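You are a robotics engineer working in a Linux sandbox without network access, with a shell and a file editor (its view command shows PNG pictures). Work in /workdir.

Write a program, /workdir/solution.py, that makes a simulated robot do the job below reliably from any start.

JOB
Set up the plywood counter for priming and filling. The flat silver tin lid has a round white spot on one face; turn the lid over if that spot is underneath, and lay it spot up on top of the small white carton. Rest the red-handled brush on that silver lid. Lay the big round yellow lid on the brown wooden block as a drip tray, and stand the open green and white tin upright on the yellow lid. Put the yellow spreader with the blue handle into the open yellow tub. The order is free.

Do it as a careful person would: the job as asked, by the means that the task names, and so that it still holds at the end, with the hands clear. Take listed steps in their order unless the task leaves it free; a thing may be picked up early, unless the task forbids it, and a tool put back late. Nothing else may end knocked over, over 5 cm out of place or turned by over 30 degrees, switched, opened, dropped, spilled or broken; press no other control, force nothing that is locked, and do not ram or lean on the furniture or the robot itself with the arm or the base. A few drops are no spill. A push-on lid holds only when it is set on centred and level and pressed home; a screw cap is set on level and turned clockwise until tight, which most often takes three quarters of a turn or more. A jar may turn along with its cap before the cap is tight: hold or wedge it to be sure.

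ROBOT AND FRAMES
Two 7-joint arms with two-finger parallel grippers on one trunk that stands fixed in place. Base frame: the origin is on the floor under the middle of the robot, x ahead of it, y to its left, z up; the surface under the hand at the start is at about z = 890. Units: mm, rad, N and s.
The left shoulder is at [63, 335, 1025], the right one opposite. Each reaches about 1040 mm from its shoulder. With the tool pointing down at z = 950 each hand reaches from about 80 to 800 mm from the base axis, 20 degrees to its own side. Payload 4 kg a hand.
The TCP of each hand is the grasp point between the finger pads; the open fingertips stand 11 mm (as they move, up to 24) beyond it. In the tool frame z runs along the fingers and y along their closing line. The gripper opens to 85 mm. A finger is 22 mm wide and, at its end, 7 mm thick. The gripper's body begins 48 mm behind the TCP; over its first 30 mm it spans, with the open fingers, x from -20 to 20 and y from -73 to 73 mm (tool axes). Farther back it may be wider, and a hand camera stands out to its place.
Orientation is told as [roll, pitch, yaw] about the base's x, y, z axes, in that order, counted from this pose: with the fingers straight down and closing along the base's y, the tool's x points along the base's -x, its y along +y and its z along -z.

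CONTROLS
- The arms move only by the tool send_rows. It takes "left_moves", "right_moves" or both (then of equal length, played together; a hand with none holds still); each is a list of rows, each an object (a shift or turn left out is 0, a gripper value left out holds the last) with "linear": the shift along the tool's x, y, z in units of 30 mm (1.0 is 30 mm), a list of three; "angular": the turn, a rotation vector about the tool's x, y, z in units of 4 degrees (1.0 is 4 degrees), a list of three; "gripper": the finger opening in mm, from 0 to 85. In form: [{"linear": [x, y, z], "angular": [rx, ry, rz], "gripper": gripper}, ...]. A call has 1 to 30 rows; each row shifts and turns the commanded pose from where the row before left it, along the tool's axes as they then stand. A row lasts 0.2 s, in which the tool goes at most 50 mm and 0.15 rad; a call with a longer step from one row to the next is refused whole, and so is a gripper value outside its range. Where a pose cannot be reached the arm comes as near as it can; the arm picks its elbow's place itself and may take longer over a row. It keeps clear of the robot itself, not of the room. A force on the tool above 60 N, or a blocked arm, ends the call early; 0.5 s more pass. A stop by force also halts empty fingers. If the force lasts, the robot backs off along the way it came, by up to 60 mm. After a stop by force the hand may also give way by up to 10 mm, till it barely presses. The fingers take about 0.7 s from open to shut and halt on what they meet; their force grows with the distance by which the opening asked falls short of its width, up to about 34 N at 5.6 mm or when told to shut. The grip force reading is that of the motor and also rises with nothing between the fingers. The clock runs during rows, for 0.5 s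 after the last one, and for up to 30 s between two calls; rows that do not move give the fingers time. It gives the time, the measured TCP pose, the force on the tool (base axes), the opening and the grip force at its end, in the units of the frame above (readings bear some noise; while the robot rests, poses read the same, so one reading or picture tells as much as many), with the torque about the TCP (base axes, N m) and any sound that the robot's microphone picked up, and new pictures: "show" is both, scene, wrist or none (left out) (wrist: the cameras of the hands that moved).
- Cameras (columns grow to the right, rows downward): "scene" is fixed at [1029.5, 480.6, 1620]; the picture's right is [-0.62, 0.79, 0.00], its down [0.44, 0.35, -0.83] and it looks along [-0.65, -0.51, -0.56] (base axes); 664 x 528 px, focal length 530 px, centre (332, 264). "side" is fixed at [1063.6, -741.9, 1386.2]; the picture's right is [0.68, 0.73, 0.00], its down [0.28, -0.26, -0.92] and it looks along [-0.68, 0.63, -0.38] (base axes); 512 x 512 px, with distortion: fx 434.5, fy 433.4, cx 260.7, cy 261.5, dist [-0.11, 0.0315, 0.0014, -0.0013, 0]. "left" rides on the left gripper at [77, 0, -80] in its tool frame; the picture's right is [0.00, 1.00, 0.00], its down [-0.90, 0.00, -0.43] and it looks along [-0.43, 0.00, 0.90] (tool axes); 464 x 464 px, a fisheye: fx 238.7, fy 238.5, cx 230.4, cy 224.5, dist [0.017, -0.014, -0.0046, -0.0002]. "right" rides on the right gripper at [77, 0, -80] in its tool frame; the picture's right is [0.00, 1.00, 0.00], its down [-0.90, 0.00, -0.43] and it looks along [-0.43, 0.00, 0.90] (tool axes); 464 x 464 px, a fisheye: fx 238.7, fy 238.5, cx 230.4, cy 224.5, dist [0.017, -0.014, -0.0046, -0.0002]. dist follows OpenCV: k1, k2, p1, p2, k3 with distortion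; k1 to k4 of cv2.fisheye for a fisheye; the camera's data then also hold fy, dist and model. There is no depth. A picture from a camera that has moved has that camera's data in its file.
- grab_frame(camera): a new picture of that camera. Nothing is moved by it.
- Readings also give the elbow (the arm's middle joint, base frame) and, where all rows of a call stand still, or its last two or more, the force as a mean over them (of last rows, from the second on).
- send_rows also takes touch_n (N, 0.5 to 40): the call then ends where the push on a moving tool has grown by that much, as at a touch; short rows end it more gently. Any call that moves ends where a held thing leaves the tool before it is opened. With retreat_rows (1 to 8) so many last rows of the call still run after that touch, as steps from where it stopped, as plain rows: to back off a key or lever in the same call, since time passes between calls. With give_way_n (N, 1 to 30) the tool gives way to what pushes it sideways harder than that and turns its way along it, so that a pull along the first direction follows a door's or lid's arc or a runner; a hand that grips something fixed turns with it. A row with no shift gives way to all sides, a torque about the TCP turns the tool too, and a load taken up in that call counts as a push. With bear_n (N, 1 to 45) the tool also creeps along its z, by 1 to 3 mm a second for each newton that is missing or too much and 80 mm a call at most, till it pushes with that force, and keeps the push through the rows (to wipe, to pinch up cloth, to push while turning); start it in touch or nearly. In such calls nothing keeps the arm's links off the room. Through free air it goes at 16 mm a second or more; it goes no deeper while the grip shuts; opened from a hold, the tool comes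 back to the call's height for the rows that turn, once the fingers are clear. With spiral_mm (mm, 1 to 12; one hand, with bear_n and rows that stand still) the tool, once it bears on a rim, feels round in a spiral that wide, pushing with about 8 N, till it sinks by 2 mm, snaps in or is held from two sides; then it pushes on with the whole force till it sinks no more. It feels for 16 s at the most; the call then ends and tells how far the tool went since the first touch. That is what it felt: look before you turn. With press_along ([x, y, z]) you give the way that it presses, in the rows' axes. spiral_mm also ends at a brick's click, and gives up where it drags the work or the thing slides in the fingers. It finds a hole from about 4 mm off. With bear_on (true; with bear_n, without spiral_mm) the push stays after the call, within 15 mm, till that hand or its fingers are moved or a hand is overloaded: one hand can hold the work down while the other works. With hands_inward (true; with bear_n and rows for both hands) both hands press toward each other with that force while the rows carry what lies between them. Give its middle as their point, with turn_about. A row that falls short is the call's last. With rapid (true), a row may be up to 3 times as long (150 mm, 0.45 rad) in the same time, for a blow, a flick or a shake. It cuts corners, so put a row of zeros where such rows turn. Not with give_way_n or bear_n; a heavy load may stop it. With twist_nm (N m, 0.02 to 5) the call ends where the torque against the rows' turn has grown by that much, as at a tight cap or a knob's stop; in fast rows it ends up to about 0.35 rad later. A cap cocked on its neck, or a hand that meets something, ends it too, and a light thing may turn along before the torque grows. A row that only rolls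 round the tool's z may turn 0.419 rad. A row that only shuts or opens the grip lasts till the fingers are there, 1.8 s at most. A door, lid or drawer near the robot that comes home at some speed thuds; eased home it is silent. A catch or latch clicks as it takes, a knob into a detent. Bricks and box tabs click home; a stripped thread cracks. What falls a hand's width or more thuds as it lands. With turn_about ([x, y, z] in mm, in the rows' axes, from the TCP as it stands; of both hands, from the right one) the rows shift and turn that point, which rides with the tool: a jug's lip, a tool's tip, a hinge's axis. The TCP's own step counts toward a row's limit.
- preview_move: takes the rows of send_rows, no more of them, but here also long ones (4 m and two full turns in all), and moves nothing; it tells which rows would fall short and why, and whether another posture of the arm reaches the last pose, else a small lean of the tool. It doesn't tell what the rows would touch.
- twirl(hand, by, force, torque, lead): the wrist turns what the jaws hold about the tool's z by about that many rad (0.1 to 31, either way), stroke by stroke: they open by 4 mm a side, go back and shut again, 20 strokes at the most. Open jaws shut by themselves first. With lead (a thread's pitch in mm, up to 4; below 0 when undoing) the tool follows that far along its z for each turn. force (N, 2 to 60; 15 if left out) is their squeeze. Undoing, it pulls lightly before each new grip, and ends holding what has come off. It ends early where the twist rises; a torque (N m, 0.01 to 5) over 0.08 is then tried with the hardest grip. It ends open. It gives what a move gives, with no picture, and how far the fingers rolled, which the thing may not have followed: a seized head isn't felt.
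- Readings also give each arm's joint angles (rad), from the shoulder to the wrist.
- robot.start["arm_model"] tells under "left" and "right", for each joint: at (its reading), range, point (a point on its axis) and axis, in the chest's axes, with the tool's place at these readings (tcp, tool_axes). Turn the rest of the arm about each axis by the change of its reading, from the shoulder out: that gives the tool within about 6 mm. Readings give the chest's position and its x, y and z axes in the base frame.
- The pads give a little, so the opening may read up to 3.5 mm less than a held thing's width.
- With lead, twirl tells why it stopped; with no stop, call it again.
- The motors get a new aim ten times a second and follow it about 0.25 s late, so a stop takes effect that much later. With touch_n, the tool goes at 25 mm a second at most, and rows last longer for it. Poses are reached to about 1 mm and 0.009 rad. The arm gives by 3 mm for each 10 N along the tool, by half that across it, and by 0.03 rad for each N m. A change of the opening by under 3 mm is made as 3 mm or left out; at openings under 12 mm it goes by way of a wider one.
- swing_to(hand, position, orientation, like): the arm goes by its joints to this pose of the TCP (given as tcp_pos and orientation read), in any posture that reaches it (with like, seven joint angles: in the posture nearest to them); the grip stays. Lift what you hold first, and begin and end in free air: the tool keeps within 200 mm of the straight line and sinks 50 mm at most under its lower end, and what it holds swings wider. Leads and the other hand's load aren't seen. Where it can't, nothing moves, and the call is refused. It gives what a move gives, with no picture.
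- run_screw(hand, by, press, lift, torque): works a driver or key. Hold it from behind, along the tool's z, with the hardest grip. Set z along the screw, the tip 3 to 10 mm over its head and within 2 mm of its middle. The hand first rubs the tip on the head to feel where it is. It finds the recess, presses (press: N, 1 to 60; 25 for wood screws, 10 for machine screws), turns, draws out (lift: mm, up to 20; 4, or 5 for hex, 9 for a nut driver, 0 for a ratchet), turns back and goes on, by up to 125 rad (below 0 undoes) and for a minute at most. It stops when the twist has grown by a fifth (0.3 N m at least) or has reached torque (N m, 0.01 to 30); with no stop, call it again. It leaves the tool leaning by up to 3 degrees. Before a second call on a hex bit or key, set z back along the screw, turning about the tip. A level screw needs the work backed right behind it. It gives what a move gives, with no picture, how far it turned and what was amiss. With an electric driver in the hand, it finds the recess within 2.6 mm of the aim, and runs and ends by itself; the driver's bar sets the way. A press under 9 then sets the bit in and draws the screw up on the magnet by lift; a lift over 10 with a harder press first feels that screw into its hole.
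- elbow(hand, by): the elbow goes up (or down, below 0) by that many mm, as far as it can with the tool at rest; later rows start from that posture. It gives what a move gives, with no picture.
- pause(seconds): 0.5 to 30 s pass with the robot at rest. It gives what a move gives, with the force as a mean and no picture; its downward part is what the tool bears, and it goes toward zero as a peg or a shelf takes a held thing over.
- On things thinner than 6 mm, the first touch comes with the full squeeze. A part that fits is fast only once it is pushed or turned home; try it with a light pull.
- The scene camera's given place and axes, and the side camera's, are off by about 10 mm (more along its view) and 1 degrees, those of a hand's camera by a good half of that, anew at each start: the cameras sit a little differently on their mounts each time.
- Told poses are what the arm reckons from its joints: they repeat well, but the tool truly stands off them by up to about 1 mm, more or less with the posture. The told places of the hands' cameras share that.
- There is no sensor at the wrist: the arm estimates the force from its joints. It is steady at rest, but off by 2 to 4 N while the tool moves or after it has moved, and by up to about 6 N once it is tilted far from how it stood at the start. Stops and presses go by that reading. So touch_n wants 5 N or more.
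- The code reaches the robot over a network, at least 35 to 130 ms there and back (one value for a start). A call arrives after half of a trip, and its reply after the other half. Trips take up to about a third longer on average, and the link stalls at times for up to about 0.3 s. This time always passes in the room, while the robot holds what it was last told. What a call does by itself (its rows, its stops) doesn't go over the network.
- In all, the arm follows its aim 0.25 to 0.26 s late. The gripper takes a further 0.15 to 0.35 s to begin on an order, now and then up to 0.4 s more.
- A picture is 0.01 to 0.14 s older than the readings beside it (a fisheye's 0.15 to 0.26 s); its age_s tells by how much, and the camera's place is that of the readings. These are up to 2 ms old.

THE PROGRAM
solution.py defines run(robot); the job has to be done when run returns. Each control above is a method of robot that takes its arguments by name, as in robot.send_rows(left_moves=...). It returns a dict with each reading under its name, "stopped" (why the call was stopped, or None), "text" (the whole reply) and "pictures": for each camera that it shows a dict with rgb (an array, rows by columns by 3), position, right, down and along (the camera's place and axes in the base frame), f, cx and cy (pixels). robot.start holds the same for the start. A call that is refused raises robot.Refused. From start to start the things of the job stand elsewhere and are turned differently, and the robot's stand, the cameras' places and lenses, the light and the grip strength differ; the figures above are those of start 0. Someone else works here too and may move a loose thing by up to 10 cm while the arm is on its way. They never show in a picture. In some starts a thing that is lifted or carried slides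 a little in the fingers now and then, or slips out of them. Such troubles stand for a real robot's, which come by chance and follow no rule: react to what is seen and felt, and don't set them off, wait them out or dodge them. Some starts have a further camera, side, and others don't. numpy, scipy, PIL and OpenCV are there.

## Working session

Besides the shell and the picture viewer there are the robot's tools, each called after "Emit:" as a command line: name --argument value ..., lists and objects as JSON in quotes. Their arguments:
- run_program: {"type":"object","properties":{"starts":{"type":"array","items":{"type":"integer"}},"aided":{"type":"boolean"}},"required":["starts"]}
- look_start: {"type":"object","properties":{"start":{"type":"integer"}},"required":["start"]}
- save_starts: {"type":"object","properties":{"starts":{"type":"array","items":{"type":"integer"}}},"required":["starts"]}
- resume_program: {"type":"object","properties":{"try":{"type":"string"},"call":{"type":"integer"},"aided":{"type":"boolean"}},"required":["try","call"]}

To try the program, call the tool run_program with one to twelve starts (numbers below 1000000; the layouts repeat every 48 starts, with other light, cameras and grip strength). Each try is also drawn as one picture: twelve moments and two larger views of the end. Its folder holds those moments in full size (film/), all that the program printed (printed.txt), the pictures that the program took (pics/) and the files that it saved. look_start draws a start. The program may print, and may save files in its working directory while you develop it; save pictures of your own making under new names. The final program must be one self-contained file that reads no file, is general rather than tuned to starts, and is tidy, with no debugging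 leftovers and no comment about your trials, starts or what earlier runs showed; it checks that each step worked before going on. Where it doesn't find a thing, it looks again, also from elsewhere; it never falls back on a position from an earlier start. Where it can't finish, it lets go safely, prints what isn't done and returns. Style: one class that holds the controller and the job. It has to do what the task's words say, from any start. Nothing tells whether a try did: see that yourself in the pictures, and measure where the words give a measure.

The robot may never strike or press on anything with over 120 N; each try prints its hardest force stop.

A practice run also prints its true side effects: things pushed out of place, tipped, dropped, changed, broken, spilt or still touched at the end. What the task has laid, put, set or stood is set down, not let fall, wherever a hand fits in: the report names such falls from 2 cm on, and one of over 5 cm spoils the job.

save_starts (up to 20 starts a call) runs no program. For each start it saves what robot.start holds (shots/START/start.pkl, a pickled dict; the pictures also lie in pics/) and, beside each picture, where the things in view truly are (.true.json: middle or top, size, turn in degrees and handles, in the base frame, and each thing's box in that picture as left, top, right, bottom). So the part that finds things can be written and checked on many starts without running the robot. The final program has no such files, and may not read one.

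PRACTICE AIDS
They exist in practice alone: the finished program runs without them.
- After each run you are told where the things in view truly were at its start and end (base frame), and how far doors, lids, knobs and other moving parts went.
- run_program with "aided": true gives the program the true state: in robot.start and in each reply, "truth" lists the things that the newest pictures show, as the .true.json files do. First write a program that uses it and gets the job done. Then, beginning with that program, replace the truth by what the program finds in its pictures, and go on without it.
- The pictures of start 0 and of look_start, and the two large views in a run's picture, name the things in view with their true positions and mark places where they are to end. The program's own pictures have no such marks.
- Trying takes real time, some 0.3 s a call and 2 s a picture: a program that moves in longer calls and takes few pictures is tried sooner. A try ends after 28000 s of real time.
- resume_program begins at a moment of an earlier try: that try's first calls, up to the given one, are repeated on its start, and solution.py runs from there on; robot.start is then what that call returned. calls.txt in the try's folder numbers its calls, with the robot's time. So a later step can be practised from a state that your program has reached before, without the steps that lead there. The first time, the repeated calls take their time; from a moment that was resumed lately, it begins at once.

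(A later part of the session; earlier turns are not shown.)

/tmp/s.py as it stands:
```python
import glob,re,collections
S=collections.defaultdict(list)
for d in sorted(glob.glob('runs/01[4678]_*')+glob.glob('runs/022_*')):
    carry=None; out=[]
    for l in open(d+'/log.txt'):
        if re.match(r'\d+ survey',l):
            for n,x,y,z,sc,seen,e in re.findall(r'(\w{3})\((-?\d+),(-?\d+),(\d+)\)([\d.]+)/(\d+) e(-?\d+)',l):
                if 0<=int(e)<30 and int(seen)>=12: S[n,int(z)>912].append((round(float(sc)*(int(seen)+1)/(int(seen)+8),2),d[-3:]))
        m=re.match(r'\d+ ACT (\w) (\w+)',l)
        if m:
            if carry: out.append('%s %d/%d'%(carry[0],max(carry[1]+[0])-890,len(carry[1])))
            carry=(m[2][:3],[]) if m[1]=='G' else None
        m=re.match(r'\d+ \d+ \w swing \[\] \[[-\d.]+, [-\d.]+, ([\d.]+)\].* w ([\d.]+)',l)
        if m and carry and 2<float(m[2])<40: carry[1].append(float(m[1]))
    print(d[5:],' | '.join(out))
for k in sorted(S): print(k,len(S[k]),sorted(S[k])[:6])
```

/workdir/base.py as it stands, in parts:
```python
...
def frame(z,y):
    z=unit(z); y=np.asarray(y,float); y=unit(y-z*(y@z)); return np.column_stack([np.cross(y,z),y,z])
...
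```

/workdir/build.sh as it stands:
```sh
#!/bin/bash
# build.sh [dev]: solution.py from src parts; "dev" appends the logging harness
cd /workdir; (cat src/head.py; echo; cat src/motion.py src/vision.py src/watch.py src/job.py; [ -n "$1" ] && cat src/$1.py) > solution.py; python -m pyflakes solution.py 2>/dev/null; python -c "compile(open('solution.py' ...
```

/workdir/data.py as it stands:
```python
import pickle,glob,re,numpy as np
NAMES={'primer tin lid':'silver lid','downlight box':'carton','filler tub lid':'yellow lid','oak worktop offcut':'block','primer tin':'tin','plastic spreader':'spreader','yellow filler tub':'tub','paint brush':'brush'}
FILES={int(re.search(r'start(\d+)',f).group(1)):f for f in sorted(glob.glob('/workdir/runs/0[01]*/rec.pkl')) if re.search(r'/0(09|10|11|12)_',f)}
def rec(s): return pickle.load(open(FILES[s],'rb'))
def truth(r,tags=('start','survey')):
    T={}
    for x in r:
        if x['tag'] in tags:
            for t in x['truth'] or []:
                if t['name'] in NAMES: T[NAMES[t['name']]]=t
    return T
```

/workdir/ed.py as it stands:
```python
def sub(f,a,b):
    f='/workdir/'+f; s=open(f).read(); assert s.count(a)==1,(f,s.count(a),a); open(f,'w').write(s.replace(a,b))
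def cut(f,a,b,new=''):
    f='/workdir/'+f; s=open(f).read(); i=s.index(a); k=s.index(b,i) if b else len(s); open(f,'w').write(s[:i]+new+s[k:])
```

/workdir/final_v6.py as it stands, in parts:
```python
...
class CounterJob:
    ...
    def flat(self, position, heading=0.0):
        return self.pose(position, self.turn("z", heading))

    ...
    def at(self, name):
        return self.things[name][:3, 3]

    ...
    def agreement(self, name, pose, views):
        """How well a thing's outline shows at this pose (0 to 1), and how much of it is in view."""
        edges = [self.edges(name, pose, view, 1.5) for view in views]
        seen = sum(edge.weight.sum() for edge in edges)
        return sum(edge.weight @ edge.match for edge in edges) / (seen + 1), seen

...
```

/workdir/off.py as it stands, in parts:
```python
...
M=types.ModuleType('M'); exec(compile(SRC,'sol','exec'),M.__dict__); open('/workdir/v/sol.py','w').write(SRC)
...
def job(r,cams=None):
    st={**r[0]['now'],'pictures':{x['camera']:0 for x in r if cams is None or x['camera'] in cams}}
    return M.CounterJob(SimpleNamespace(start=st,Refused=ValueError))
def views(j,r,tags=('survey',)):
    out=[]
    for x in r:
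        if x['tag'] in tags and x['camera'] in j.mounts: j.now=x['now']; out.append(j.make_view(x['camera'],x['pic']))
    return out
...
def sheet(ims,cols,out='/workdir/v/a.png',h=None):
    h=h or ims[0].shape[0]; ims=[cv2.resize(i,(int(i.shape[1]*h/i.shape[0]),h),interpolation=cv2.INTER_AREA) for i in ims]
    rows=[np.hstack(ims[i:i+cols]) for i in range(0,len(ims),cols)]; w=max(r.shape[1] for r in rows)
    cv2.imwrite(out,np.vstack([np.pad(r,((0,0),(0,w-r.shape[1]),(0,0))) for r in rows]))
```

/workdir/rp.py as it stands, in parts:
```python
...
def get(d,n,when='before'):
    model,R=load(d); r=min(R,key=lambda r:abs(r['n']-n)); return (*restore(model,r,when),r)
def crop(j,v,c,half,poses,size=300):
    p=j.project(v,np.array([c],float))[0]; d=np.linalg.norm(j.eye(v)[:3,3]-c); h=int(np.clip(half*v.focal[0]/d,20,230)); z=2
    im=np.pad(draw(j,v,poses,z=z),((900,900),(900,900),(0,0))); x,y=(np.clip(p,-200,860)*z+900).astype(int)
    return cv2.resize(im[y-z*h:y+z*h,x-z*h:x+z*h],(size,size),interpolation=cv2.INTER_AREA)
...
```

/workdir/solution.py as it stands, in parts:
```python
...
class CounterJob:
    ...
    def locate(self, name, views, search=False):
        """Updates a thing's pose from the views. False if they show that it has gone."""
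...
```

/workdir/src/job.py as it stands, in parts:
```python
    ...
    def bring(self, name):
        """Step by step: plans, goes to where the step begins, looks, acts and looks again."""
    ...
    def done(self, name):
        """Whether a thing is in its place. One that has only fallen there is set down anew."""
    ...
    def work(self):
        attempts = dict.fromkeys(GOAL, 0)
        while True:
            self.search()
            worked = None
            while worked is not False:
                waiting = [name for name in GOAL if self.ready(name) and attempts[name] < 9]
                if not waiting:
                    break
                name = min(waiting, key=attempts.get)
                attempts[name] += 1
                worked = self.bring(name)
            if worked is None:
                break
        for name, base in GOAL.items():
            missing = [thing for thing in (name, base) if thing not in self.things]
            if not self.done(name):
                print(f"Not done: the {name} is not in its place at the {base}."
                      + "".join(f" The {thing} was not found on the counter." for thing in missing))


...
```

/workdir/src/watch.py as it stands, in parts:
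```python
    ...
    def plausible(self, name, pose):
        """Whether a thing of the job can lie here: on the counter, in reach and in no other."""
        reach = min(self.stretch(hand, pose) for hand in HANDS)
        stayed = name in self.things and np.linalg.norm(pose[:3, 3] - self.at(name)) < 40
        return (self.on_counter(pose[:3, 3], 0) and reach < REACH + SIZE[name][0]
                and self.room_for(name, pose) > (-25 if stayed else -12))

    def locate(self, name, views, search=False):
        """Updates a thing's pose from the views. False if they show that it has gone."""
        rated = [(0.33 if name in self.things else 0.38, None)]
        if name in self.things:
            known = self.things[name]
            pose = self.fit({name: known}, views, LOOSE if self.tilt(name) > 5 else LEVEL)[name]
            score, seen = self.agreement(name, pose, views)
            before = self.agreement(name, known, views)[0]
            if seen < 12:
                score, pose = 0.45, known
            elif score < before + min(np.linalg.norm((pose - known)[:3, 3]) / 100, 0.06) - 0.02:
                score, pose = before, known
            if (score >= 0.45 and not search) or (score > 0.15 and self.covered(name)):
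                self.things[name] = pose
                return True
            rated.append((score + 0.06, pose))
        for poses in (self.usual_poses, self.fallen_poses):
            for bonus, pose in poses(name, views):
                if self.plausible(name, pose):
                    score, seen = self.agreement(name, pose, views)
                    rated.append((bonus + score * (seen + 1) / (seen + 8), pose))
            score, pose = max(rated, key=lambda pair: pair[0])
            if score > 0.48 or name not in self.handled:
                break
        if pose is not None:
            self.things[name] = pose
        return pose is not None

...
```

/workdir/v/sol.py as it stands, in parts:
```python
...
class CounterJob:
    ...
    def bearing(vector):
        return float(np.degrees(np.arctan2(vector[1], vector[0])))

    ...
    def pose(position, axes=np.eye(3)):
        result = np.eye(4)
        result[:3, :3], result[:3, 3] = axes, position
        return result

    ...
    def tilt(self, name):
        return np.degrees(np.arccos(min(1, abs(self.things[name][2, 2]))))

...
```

View /workdir/v/b.png

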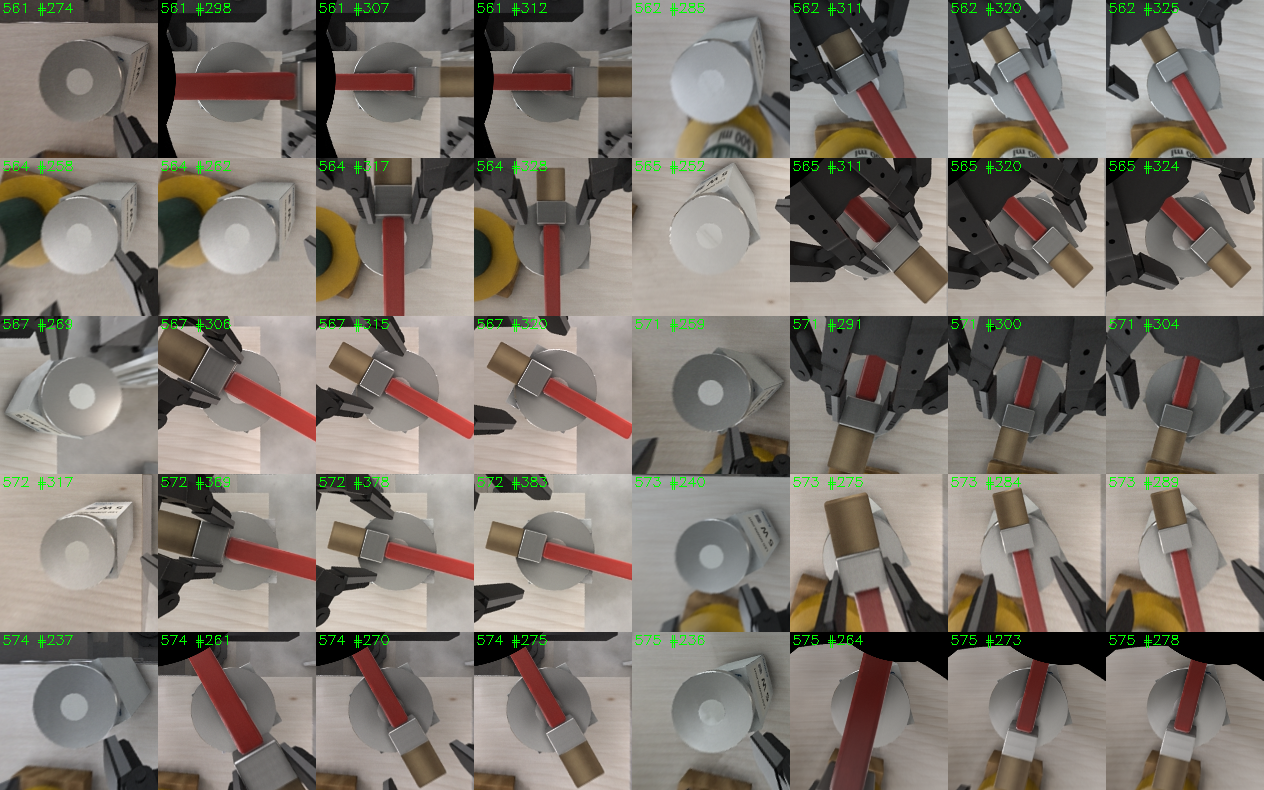

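View /workdir/v/c.png

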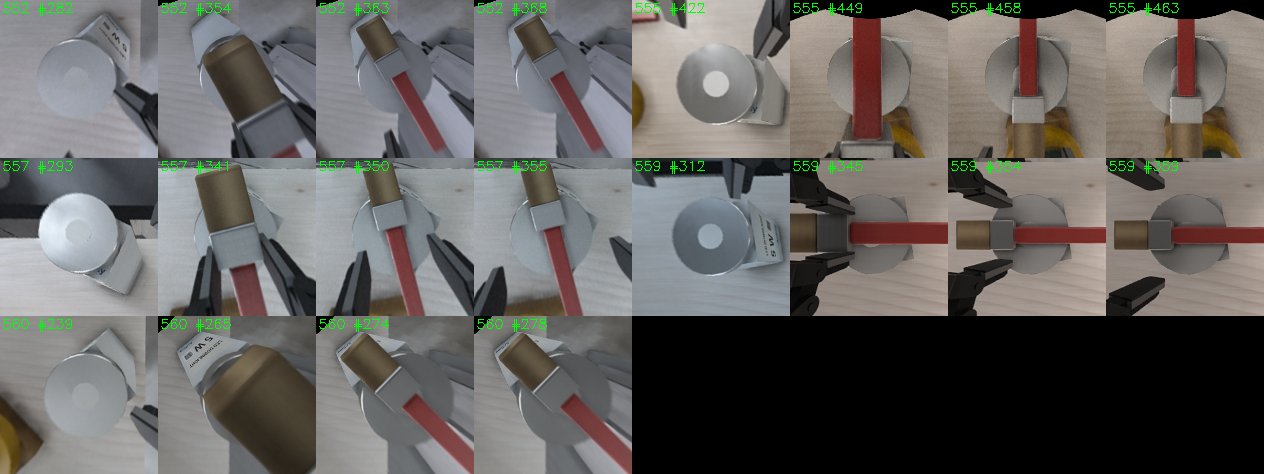

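View /workdir/runs/049_start558/film.png

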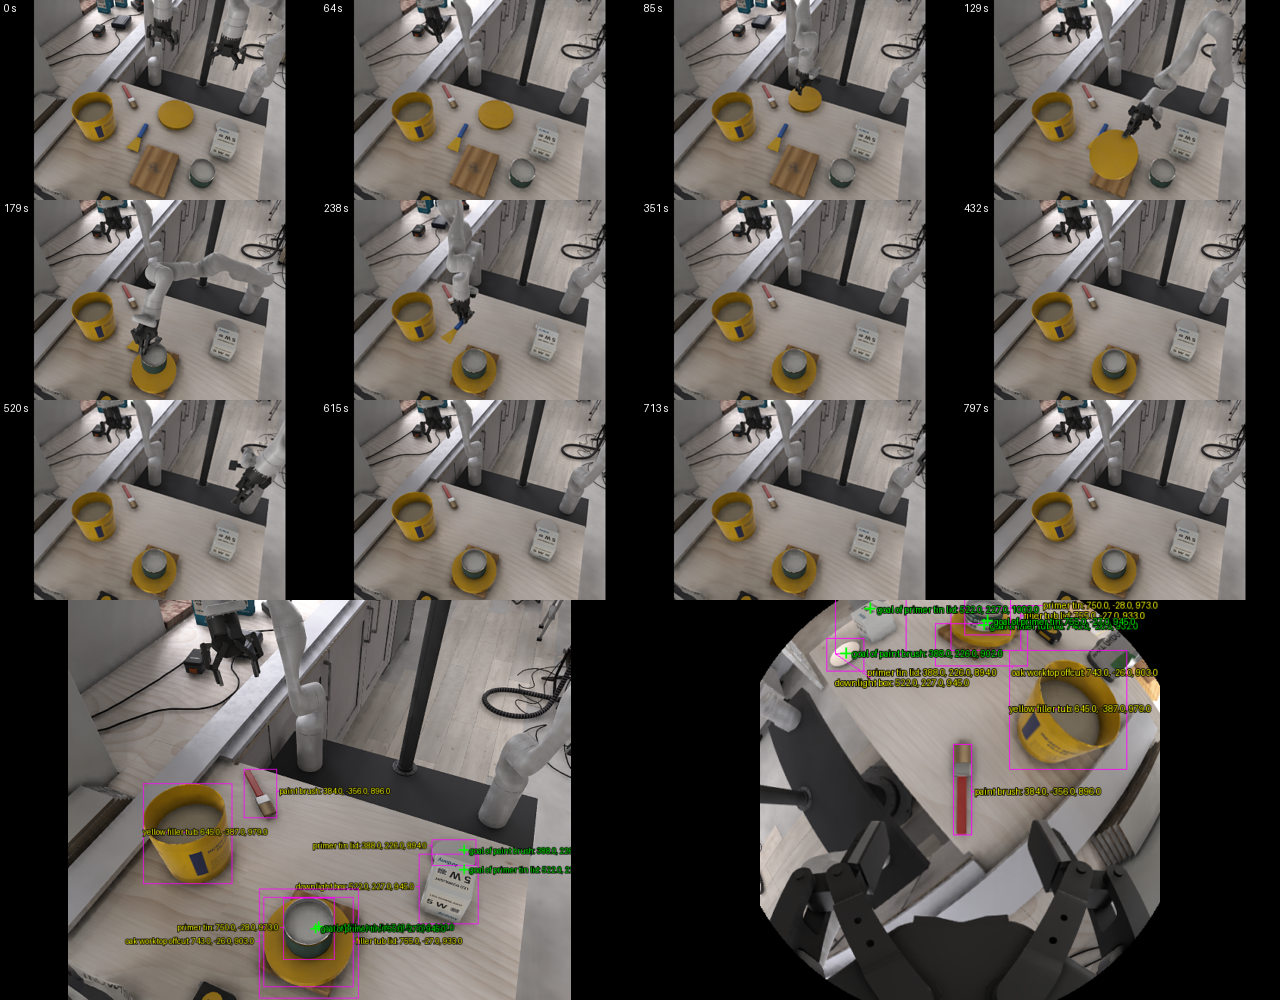

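```bash
cd /workdir && ./build.sh dev && cat rp.py off.py
```

```text
1651 solution.py
"""replay helpers for dev runs: load(rundir) -> list of records; restore(rec) -> job with state before, views"""
from off import *
import pickle,glob,sys
def load(d): return pickle.load(open(glob.glob('/workdir/runs/%s/rec.pkl'%d)[0],'rb'))
def restore(model,r,when='before'):
    j=M.CounterJob(SimpleNamespace(start={**r['shots'][0][2],'arm_model':model,'pictures':{}},Refused=ValueError))
    j.__dict__.update(pickle.loads(r[when])); V=[]
    if not j.white: j.white=pickle.loads(r['after'])['white']
    for c,p,now in r['shots']:
        j.now=now; V.append(j.develop(j.make_view(c,{**p,'rgb':cv2.imdecode(p['rgb'],1)})))
    j.views=V; return j,V
def get(d,n,when='before'):
    model,R=load(d); r=min(R,key=lambda r:abs(r['n']-n)); return (*restore(model,r,when),r)
def crop(j,v,c,half,poses,size=300):
    p=j.project(v,np.array([c],float))[0]; d=np.linalg.norm(j.eye(v)[:3,3]-c); h=int(np.clip(half*v.focal[0]/d,20,230)); z=2
    im=np.pad(draw(j,v,poses,z=z),((900,900),(900,900),(0,0))); x,y=(np.clip(p,-200,860)*z+900).astype(int)
    return cv2.resize(im[y-z*h:y+z*h,x-z*h:x+z*h],(size,size),interpolation=cv2.INTER_AREA)
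if __name__=='__main__':   # rp.py out-cols half  dir:n:name ...
    ims=[]
    for a in sys.argv[3:]:
        d,n,name=a.split(':'); j,V,r=get(d,int(n),'after'); name=[k for k in M.SIZE if k.startswith(name)][0]
        c=np.array(r['truth'][name]['centre']) if name in r['truth'] else j.at(name)
        ims+=[crop(j,v,c,float(sys.argv[2]),{name:j.things[name]} if name in j.things else {}) for v in (V if len(V)<6 else [V[k] for k in (1,2,6,8)])]
    sheet(ims,int(sys.argv[1]))
"""offline helpers: build the class from src and rebuild views from records"""
import data,numpy as np,cv2,types,time
from types import SimpleNamespace
import os
SRC=''.join(open('/workdir/src/%s.py'%n).read()+('\n' if n=='head' else '') for n in ('head','motion','vision','watch','job') if os.path.exists('/workdir/src/%s.py'%n))
M=types.ModuleType('M'); exec(compile(SRC,'sol','exec'),M.__dict__); open('/workdir/v/sol.py','w').write(SRC)
np.set_printoptions(precision=2,suppress=True,linewidth=200)
def job(r,cams=None):
    st={**r[0]['now'],'pictures':{x['camera']:0 for x in r if cams is None or x['camera'] in cams}}
    return M.CounterJob(SimpleNamespace(start=st,Refused=ValueError))
def views(j,r,tags=('survey',)):
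    out=[]
    for x in r:
        if x['tag'] in tags and x['camera'] in j.mounts: j.now=x['now']; out.append(j.make_view(x['camera'],x['pic']))
    return out
PAL=np.array([(0,0,0),(140,80,20),(255,220,0),(255,0,0),(0,0,255),(0,160,0),(200,180,150),(255,255,255),(40,40,40),(0,0,0)],np.uint8)
def draw(j,v,poses,labels=False,z=1):
    im=(np.einsum('khw,kc->hwc',np.array(list(v.masks.values())),PAL.astype(np.float32)).clip(0,255).astype(np.uint8) if labels else v.rgb)[...,::-1].copy(); im[v.free==0]=im[v.free==0]//2+np.array([60,0,60],np.uint8)
    im=cv2.resize(im,None,fx=z,fy=z,interpolation=cv2.INTER_CUBIC)
    for n,p in poses.items():
        e=j.edges(n,p,v,1.5)
        for q,m in zip(j.project(v,j.apply(p,e.points)),e.match): cv2.circle(im,tuple(((q+.5)*z).astype(int).tolist()),1,(0,int(255*m),int(255*(1-m))),-1)
    return im
def sheet(ims,cols,out='/workdir/v/a.png',h=None):
    h=h or ims[0].shape[0]; ims=[cv2.resize(i,(int(i.shape[1]*h/i.shape[0]),h),interpolation=cv2.INTER_AREA) for i in ims]
    rows=[np.hstack(ims[i:i+cols]) for i in range(0,len(ims),cols)]; w=max(r.shape[1] for r in rows)
    cv2.imwrite(out,np.vstack([np.pad(r,((0,0),(0,w-r.shape[1]),(0,0))) for r in rows]))
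```

Emit:
run_program --starts '[558]'

```text
start 558: the program ran to its end; ended at 779 s after 434 calls; force stops 0; side effects: none; picture: runs/051_start558/film.png
truly, at the start (base frame, mm): primer tin lid middle [388.0, 226.0, 894.0], turned -90.0 degrees; downlight box middle [522.0, 227.0, 945.0], turned -90.0 degrees; filler tub lid middle [410.0, -50.0, 906.0], turned -90.0 degrees; oak worktop offcut middle [743.0, -26.0, 903.0], turned 2.0 degrees; primer tin middle [688.0, 169.0, 925.0], turned -32.0 degrees; plastic spreader middle [612.0, -170.0, 898.0], turned 0.0 degrees; yellow filler tub middle [645.0, -387.0, 979.0], turned 161.0 degrees; paint brush middle [384.0, -356.0, 896.0], turned 49.0 degrees
truly, at the end (base frame, mm): primer tin lid middle [388.0, 226.0, 894.0], turned -90.0 degrees; downlight box middle [522.0, 227.0, 945.0], turned -90.0 degrees; filler tub lid middle [751.0, -27.0, 933.0], turned -114.0 degrees; oak worktop offcut middle [743.0, -26.0, 903.0], turned 2.0 degrees; primer tin middle [734.0, -27.0, 973.0], turned -31.0 degrees; yellow filler tub middle [645.0, -387.0, 979.0], turned 161.0 degrees; paint brush middle [384.0, -356.0, 896.0], turned 49.0 degrees
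truly, parts that move: peninsula top drawer slides from 0 (shut) to 410 (open) mm: 0 at the start, 0 to 0 on the way, 0 at the end; peninsula middle drawer slides from 0 (shut) to 410 (open) mm: 0 at the start, 0 to 0 on the way, 0 at the end
| sye-r90@35 [57 look silver lid moved 883 ] Gye-l32@62 Pye-l14@77 [99 look tin moved 95 ] Gti-l70@107 Pti-l70@121 Gsp-r80@146 Psp-r65@164 NOPLAN-pick-si@173 | NOPLAN-slide-si@202 | NOPLAN-slide-si@231 | NOPLAN-slide-si@260 | NOPLAN-slide-si@289 | NOPLAN-slide-si@318 | NOPLAN-slide-si@347 | NOPLAN-slide-si@376 | NOPLAN-slide-si@405 | Not done: the silver lid is not in its place at the carton.
Not done: the brush is not in its place at the silver lid.
cpu 223
```

```bash
cd /workdir && grep -a "look\|survey" runs/051_start558/log.txt | cut -c1-250; cat > /tmp/a.py <<'E'
from rp import *
for n in (57,173,202):
    j,V,r=get('051_start558',n,'after')
    print(r['n'],r['kind'],j.things['silver lid'].round(2),'tilt',j.tilt('silver lid'))
    print('counter',j.counter.frame[:3,3],j.bearing(j.counter.frame[:3,0]),j.counter.span)
    for inw,half,c in j.clutter: print('  clutter',np.linalg.inv(inw)[:3,3],half)
E
PYTHONPATH=. python /tmp/a.py
```

```text
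27 survey tub(644,-390,890)0.61/236 e-1 blo(743,-26,889)0.74/325 e-1 yel(409,-49,889)0.82/283 e-1 tin(688,168,889)0.62/335 e-1 car(521,226,890)0.62/244 e-1 sil(386,226,890)0.46/151 e-1 spr(611,-170,889)0.73/225 e-1 bru(382,-357,889)0.64/201 e-1 spot 
35 look tub(644,-390,890)0.64/95 e-1 blo(743,-26,889)0.72/104 e-1 yel(411,-50,889)0.80/105 e-1 tin(688,168,889)0.64/112 e-1 car(521,226,890)0.60/65 e-1 sil(386,225,890)0.42/46 e-1 spr(612,-171,889)0.61/99 e-1 bru(382,-358,890)0.59/50 e-1 spot False h
44 look tub(644,-390,890)0.64/101 e-1 blo(743,-26,889)0.73/93 e-1 yel(326,-148,890)0.76/105 e-1 tin(688,168,889)0.64/112 e-1 car(520,226,890)0.60/71 e-1 sil(387,225,890)0.50/37 e-1 spr(613,-171,889)0.66/76 e-1 bru(382,-358,890)0.55/58 e-1 spot False 
57 look tub(645,-389,890)0.56/139 e-1 blo(743,-26,889)0.75/114 e-1 yel(326,-148,890)0.65/132 e-1 tin(688,169,889)0.64/118 e-1 car(519,226,890)0.61/80 e-1 sil(1050,-358,907)0.47/42 e-1 spr(612,-170,889)0.63/84 e-1 bru(383,-356,890)0.64/92 e-1 spot Fal
62 look tub(644,-389,890)0.56/140 e-1 blo(743,-26,890)0.75/114 e-1 yel(326,-147,890)0.64/132 e-1 tin(688,169,889)0.64/118 e-1 car(520,226,890)0.61/80 e-1 sil(1051,-358,907)0.45/41 e-1 spr(612,-170,889)0.64/84 e-1 bru(383,-356,890)0.64/92 e-1 spot Fal
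77 look tub(645,-389,890)0.58/131 e-1 blo(742,-24,889)0.63/128 e-1 yel(745,-27,1032)0.59/92 e-1 tin(688,170,889)0.61/98 e-1 car(519,226,890)0.61/54 e-1 sil(1049,-355,907)0.37/43 e-1 spr(610,-170,889)0.67/74 e-1 bru(382,-356,890)0.62/74 e-1 spot False
87 look tub(644,-390,890)0.58/137 e-1 blo(743,-25,889)0.66/74 e-1 yel(752,-27,916)0.70/127 e-1 tin(689,170,889)0.60/111 e-1 car(519,226,890)0.63/66 e-1 sil(1049,-355,907)0.41/46 e-1 spr(611,-170,889)0.73/80 e-1 bru(382,-356,890)0.62/74 e-1 spot False
99 look tub(644,-389,890)0.56/144 e-1 blo(743,-26,889)0.66/79 e-1 yel(752,-28,916)0.74/115 e-1 tin(784,166,890)0.64/102 e-1 car(520,226,890)0.60/45 e-1 sil(1049,-355,907)0.45/34 e-1 spr(612,-170,889)0.72/78 e-1 bru(382,-356,890)0.62/74 e-1 spot False
107 look tub(645,-389,890)0.59/128 e-1 blo(743,-27,889)0.64/72 e-1 yel(752,-27,916)0.72/105 e-1 tin(782,166,890)0.64/130 e-1 car(520,226,890)0.58/34 e-1 sil(1049,-355,907)0.43/39 e-1 spr(612,-170,889)0.73/70 e-1 bru(382,-356,890)0.63/74 e-1 spot Fals
121 look tub(645,-389,890)0.60/128 e-1 blo(742,-25,890)0.66/67 e-1 yel(750,-27,916)0.75/100 e-1 tin(737,-27,996)0.63/111 e-1 car(520,226,890)0.64/67 e-1 sil(1049,-355,907)0.41/48 e-1 spr(610,-170,889)0.73/99 e-1 bru(382,-356,890)0.63/74 e-1 spot Fals
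132 look tub(645,-389,890)0.60/128 e-1 blo(741,-25,890)0.65/70 e-1 yel(749,-26,916)0.73/99 e-1 tin(735,-26,937)0.62/153 e-1 car(520,226,890)0.63/67 e-1 sil(1049,-354,907)0.40/48 e-1 spr(610,-170,889)0.73/98 e-1 bru(382,-356,890)0.62/74 e-1 spot False
146 look tub(644,-390,890)0.62/95 e-1 blo(744,-25,890)0.63/61 e-1 yel(751,-27,916)0.64/67 e-1 tin(734,-28,937)0.65/89 e-1 car(520,226,890)0.62/78 e-1 sil(1049,-354,907)0.44/23 e-1 spr(613,-169,889)0.65/118 e-1 bru(381,-359,890)0.59/64 e-1 spot False 
164 look tub(644,-390,890)0.60/89 e-1 blo(743,-26,890)0.64/81 e-1 yel(750,-27,916)0.66/100 e-1 tin(734,-26,937)0.63/139 e-1 car(520,226,890)0.61/102 e-1 sil(1049,-354,907)0.36/40 e-1 spr(662,-371,1156)0.50/46 e-1 bru(382,-358,890)0.58/59 e-1 spot Fal
173 look tub(645,-389,890)0.63/97 e-1 blo(743,-26,890)0.63/81 e-1 yel(750,-27,916)0.66/101 e-1 tin(734,-26,937)0.63/139 e-1 car(520,226,890)0.61/102 e-1 sil(1051,-354,907)0.38/39 e-1 spr(650,-383,937)0.00/0 e-1 bru(382,-358,890)0.58/59 e-1 spot False
202 survey tub(644,-389,890)0.60/218 e-1 blo(743,-26,890)0.65/208 e-1 yel(749,-28,916)0.64/271 e-1 tin(734,-27,937)0.60/366 e-1 car(521,226,890)0.59/241 e-1 sil(1051,-354,907)0.40/87 e-1 spr(650,-383,937)0.00/0 e-1 bru(382,-357,890)0.61/158 e-1 spot 
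231 survey tub(644,-389,890)0.59/243 e-1 blo(743,-26,890)0.65/203 e-1 yel(749,-27,916)0.64/261 e-1 tin(735,-27,937)0.61/345 e-1 car(521,226,890)0.60/237 e-1 sil(1049,-352,907)0.44/81 e-1 spr(650,-383,937)0.00/0 e-1 bru(382,-356,890)0.62/189 e-1 spot 
260 survey tub(644,-389,890)0.59/243 e-1 blo(743,-26,890)0.65/205 e-1 yel(749,-27,916)0.64/261 e-1 tin(734,-27,937)0.61/345 e-1 car(521,226,890)0.60/237 e-1 sil(1048,-351,907)0.43/81 e-1 spr(650,-383,937)0.00/0 e-1 bru(382,-356,890)0.63/189 e-1 spot 
289 survey tub(644,-389,890)0.59/245 e-1 blo(743,-26,890)0.65/203 e-1 yel(750,-27,916)0.64/262 e-1 tin(735,-27,937)0.61/346 e-1 car(521,226,890)0.60/237 e-1 sil(1049,-351,907)0.43/82 e-1 spr(650,-383,937)0.00/0 e-1 bru(382,-356,890)0.63/189 e-1 spot 
318 survey tub(644,-390,890)0.59/244 e-1 blo(743,-26,890)0.65/203 e-1 yel(750,-27,916)0.65/261 e-1 tin(734,-27,937)0.60/345 e-1 car(521,226,890)0.60/237 e-1 sil(1049,-350,907)0.44/82 e-1 spr(650,-383,937)0.00/0 e-1 bru(382,-356,890)0.62/189 e-1 spot 
347 survey tub(644,-389,890)0.59/244 e-1 blo(743,-26,890)0.65/203 e-1 yel(750,-27,916)0.64/262 e-1 tin(734,-27,937)0.61/345 e-1 car(521,226,890)0.60/238 e-1 sil(1049,-351,907)0.44/82 e-1 spr(650,-383,937)0.00/0 e-1 bru(382,-356,890)0.62/188 e-1 spot 
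376 survey tub(644,-389,890)0.59/245 e-1 blo(743,-26,890)0.65/204 e-1 yel(750,-27,916)0.64/262 e-1 tin(734,-27,937)0.60/345 e-1 car(521,226,890)0.59/237 e-1 sil(1050,-352,907)0.43/81 e-1 spr(650,-383,937)0.00/0 e-1 bru(382,-356,890)0.62/188 e-1 spot 
405 survey tub(644,-389,890)0.59/243 e-1 blo(743,-26,890)0.65/204 e-1 yel(750,-28,916)0.65/262 e-1 tin(734,-27,937)0.61/345 e-1 car(521,226,890)0.60/237 e-1 sil(1049,-352,907)0.43/81 e-1 spr(650,-383,937)0.00/0 e-1 bru(382,-356,890)0.62/188 e-1 spot 
434 survey tub(644,-389,890)0.60/243 e-1 blo(743,-26,890)0.65/204 e-1 yel(750,-27,916)0.64/263 e-1 tin(734,-27,937)0.60/345 e-1 car(521,226,890)0.60/238 e-1 sil(1049,-352,907)0.43/82 e-1 spr(650,-383,937)0.00/0 e-1 bru(382,-356,890)0.62/188 e-1 spot Traceback (most recent call last):
  File "/tmp/a.py", line 1, in <module>
    from rp import *
  File "/workdir/rp.py", line 2, in <module>
    from off import *
  File "/workdir/off.py", line 2, in <module>
    import data,numpy as np,cv2,types,time
ModuleNotFoundError: No module named 'cv2'
```

```bash
cd /workdir; cat > y1.py <<'E'
from rp import *
ims=[]
for n in (27,57,202):
    j,V,r=get('051_start558',n,'after')
    print(r['n'],r['kind'],j.at('silver lid'),'tilt',j.tilt('silver lid'))
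    for inw,half,c in j.clutter: print('  clutter',np.linalg.inv(inw)[:3,3],half)
    true=j.flat((387,226,890))
    print(' true score',j.agreement('silver lid',true,V),[ (v.camera,np.round(j.agreement('silver lid',true,[v]),2).tolist()) for v in V])
    print(' known score',j.agreement('silver lid',j.things['silver lid'],V),[ (v.camera,np.round(j.agreement('silver lid',j.things['silver lid'],[v]),2).tolist()) for v in V])
    if n>27:
        for c,p in (((387,226,895),true),((1050,-358,907),j.things['silver lid'])):
            ims+=[crop(j,v,c,130,{'silver lid':p},240) for v in (V if len(V)<6 else [V[k] for k in (1,6,8)])]
sheet(ims,len(ims)//2 if len(ims)<14 else 4)
E
python y1.py
```

```text
27 survey [386.71 226.38 890.  ] tilt 4.37012028469297e-05
  clutter [ 950. -155.  935.] [45. 50. 45.]
  clutter [1015.  -355.   912.5] [55.  25.  22.5]
  clutter [1094.14 -370.34  912.5 ] [28.57 56.42 22.5 ]
 true score (np.float64(0.4580221833485896), np.float64(146.9674518832414)) [('left', [0.6, 21.9]), ('left', [0.54, 22.31]), ('left', [0.45, 10.5]), ('left', [0.55, 21.42]), ('right', [0.37, 16.38]), ('right', [0.5, 17.14]), ('right', [0.0, 0.0]), ('right', [0.06, 12.69]), ('scene', [0.47, 13.86]), ('side', [0.06, 10.76])]
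 known score (np.float64(0.4590270269763972), np.float64(147.34969870912147)) [('left', [0.6, 21.9]), ('left', [0.54, 22.31]), ('left', [0.45, 10.91]), ('left', [0.55, 21.43]), ('right', [0.37, 16.38]), ('right', [0.5, 17.13]), ('right', [0.0, 0.0]), ('right', [0.06, 12.68]), ('scene', [0.47, 13.85]), ('side', [0.05, 10.76])]
57 look [1050.55 -358.43  907.13] tilt 4.542349588074519
  clutter [ 950. -155.  935.] [45. 50. 45.]
  clutter [1015.  -355.   912.5] [55.  25.  22.5]
  clutter [1094.14 -370.34  912.5 ] [28.57 56.42 22.5 ]
 true score (np.float64(0.1991499734291003), np.float64(37.30248077147296)) [('scene', [0.48, 13.86]), ('right', [0.01, 12.68]), ('left', [0.0, 0.0]), ('side', [0.03, 10.76])]
 known score (np.float64(0.4688529287316235), np.float64(42.498492524988414)) [('scene', [0.32, 11.27]), ('right', [0.43, 11.2]), ('left', [0.46, 7.7]), ('side', [0.54, 12.34])]
202 survey [1051.47 -354.55  907.04] tilt 4.542319346545705
  clutter [ 955. -150.  935.] [50. 45. 45.]
 true score (np.float64(0.4631465191250051), np.float64(140.00895445852964)) [('right', [0.54, 9.56]), ('right', [0.48, 17.09]), ('right', [0.0, 0.0]), ('right', [0.08, 12.7]), ('left', [0.55, 21.42]), ('left', [0.53, 22.31]), ('left', [0.46, 10.92]), ('left', [0.55, 21.39]), ('scene', [0.47, 13.86]), ('side', [0.04, 10.76])]
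 known score (np.float64(0.40273938807441456), np.float64(87.03710385681507)) [('right', [0.3, 16.95]), ('right', [0.44, 12.77]), ('right', [0.37, 16.41]), ('right', [0.43, 11.16]), ('left', [0.0, 0.0]), ('left', [0.0, 0.0]), ('left', [0.33, 6.93]), ('left', [0.0, 0.0]), ('scene', [0.23, 10.53]), ('side', [0.54, 12.29])]
```

View /workdir/v/a.png

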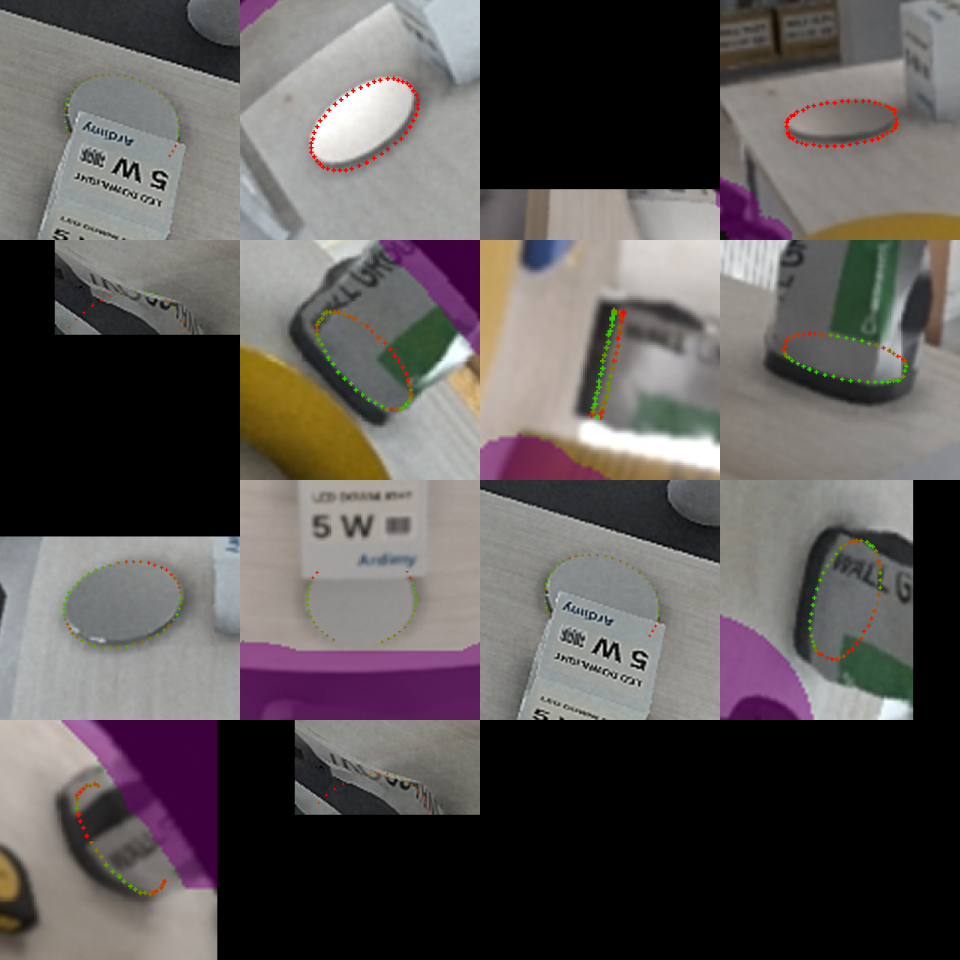

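```bash
cd /workdir && cat > y2.py <<'E'
import glob,re,numpy as np
rows=[]; nl=0; low=[]
for f in sorted(glob.glob('runs/0[2-5]*/log.txt')):
    prev={}; acts=''
    for l in open(f,errors='ignore'):
        w=l.split()
        if len(w)>2 and w[1]=='ACT': acts=' '.join(w[2:5])
        if len(w)<3 or w[1] not in('look','survey'): continue
        cur={m[0]:(np.array(m[1:4],float),float(m[4]),int(m[5]),m[6]) for m in re.findall(r'(\w{3})\((-?\d+),(-?\d+),(-?\d+)\)([\d.]+)/(\d+) e(-?\d+)',l)}
        nl+=w[1]=='look'
        for k,(p,s,seen,e) in cur.items():
            if k in prev and w[1]=='look' and k[:3] not in acts:
                d=np.linalg.norm((p-prev[k][0])[:2])
                if d>95: rows.append((round(d),f[5:17],w[0],k,s,seen,e,acts))
        prev=cur
print(nl,'looks'); [print(*r) for r in sorted(rows,reverse=True)[:30]]
E
python y2.py; cat runs/0[2-5]*/printed.txt | grep -ao "look [a-z ]* moved [0-9]*" | awk '$NF>100' | sort | uniq -c | sort -k2 | head -40
```

```text
2205 looks
883 051_start558 57 sil 0.47 42 -1 s yellow lid
102 046_start429 163 spr 0.61 64 -1 P tin left
102 030_start240 100 tin 0.62 55 1 P yellow lid
98 023_start226 169 spr 0.63 52 2 P tin left
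98 023_start197 130 tin 0.57 96 2 P yellow lid
97 044_start392 135 car 0.59 87 -1 P yellow lid
97 030_start279 138 spr 0.62 137 1 P tin left
95 051_start558 99 tin 0.64 102 -1 P yellow lid
      1 look silver lid moved 382
      1 look silver lid moved 883
      1 look spreader moved 101
      1 look tin moved 101
```

```bash
cd /workdir && grep -al "silver lid moved 382" runs/0*/printed.txt | while read f; do echo $f; cat $f | cut -c1-700; done; cp -r src src_bak8; cat > /tmp/p.py <<'E'
import sys; sys.path.insert(0,'/workdir')
from ed import sub
sub('src/watch.py','''        """Updates a thing's pose from the views. False if they show that it has gone."""
        rated = [(0.33 if name in self.things else 0.38, None)]
''','''        """Updates a thing's pose from the views. False if they show that it has gone. Only a
        search, with its many views, may find it far from where it was."""
        rated = [(0.33 if name in self.things else 0.38, None)]
''')
sub('src/watch.py','''                if self.plausible(name, pose):
''','''                near = search or np.hypot(*(pose[:3, 3] - self.at(name))[:2]) < 160
                if near and self.plausible(name, pose):
''')
sub('src/job.py','''                worked = self.bring(name)
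''','''                worked = self.bring(name)
                if attempts[name] % 3 == 0 and not self.done(name):
                    self.things.pop(name, None)
                    worked = False
''')
E
python /tmp/p.py; grep -n "def work" -A22 src/job.py
```

```text
runs/022_start149/printed.txt
| [27 survey silver lid err 1050 ] [35 look silver lid err 1050 ] sye-r90@35 [44 look silver lid err 1050 ] [62 look silver lid err 1043 ] [68 look silver lid err 1042 ] Gye-l20@68 [84 look silver lid err 1042 ] Pye-l14@84 [94 look silver lid err 1042 ] [105 look silver lid err 1042 ] Gti-l58@105 [115 look silver lid err 1042 ] Pti-l58@115 [124 look silver lid err 1042 ] [138 look silver lid err 1046 ] Gsp-r58@138 [153 look silver lid err 1046 ] Psp-r58@153ASIDE [162 look silver lid err 1046 ] [174 look silver lid err 1046 ] Gsp-r90@174 [190 look silver lid err 1046 ] Psp-r55@190 [200 look silver lid err 1046 ] [211 look silver lid err 1046 ] Gsi-l32@211!FAIL | [251 survey silver lid err 104
Not done: the brush is not in its place at the silver lid.
cpu 209
414:    def work(self):
415-        attempts = dict.fromkeys(GOAL, 0)
416-        while True:
417-            self.search()
418-            worked = None
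419-            while worked is not False:
420-                waiting = [name for name in GOAL if self.ready(name) and attempts[name] < 9]
421-                if not waiting:
422-                    break
423-                name = min(waiting, key=attempts.get)
424-                attempts[name] += 1
425-                worked = self.bring(name)
426-                if attempts[name] % 3 == 0 and not self.done(name):
427-                    self.things.pop(name, None)
428-                    worked = False
429-            if worked is None:
430-                break
431-        for name, base in GOAL.items():
432-            missing = [thing for thing in (name, base) if thing not in self.things]
433-            if not self.done(name):
434-                print(f"Not done: the {name} is not in its place at the {base}."
435-                      + "".join(f" The {thing} was not found on the counter." for thing in missing))
436-
```

```bash
cd /workdir && cat > /tmp/p.py <<'E'
import sys; sys.path.insert(0,'/workdir')
from ed import sub
sub('src/job.py','''    def work(self):
''','''    def work(self):
        """Brings each thing to its goal, with a new search after every setback. A thing that
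        resists three attempts may be mistaken for another, so it is forgotten and sought afresh."""
''')
E
python /tmp/p.py; cat > y3.py <<'E'
from rp import *
j,V,r=get('051_start558',57,'before')
print('look',[n for n in M.SIZE if not j.locate(n,V)],j.at('silver lid'))
j,V,r=get('051_start558',260,'before')
j.things.pop('silver lid'); print('fresh search',j.locate('silver lid',V,search=True),j.at('silver lid'))
E
python y3.py; ./build.sh; awk 'length>100' solution.py; md5sum solution.py
```

```text
look ['silver lid'] [387.06 225.05 890.  ]
fresh search True [386.94 226.09 890.  ]
1598 solution.py
be216c02d9eb98fc761a870e9c8c4595  solution.py
```

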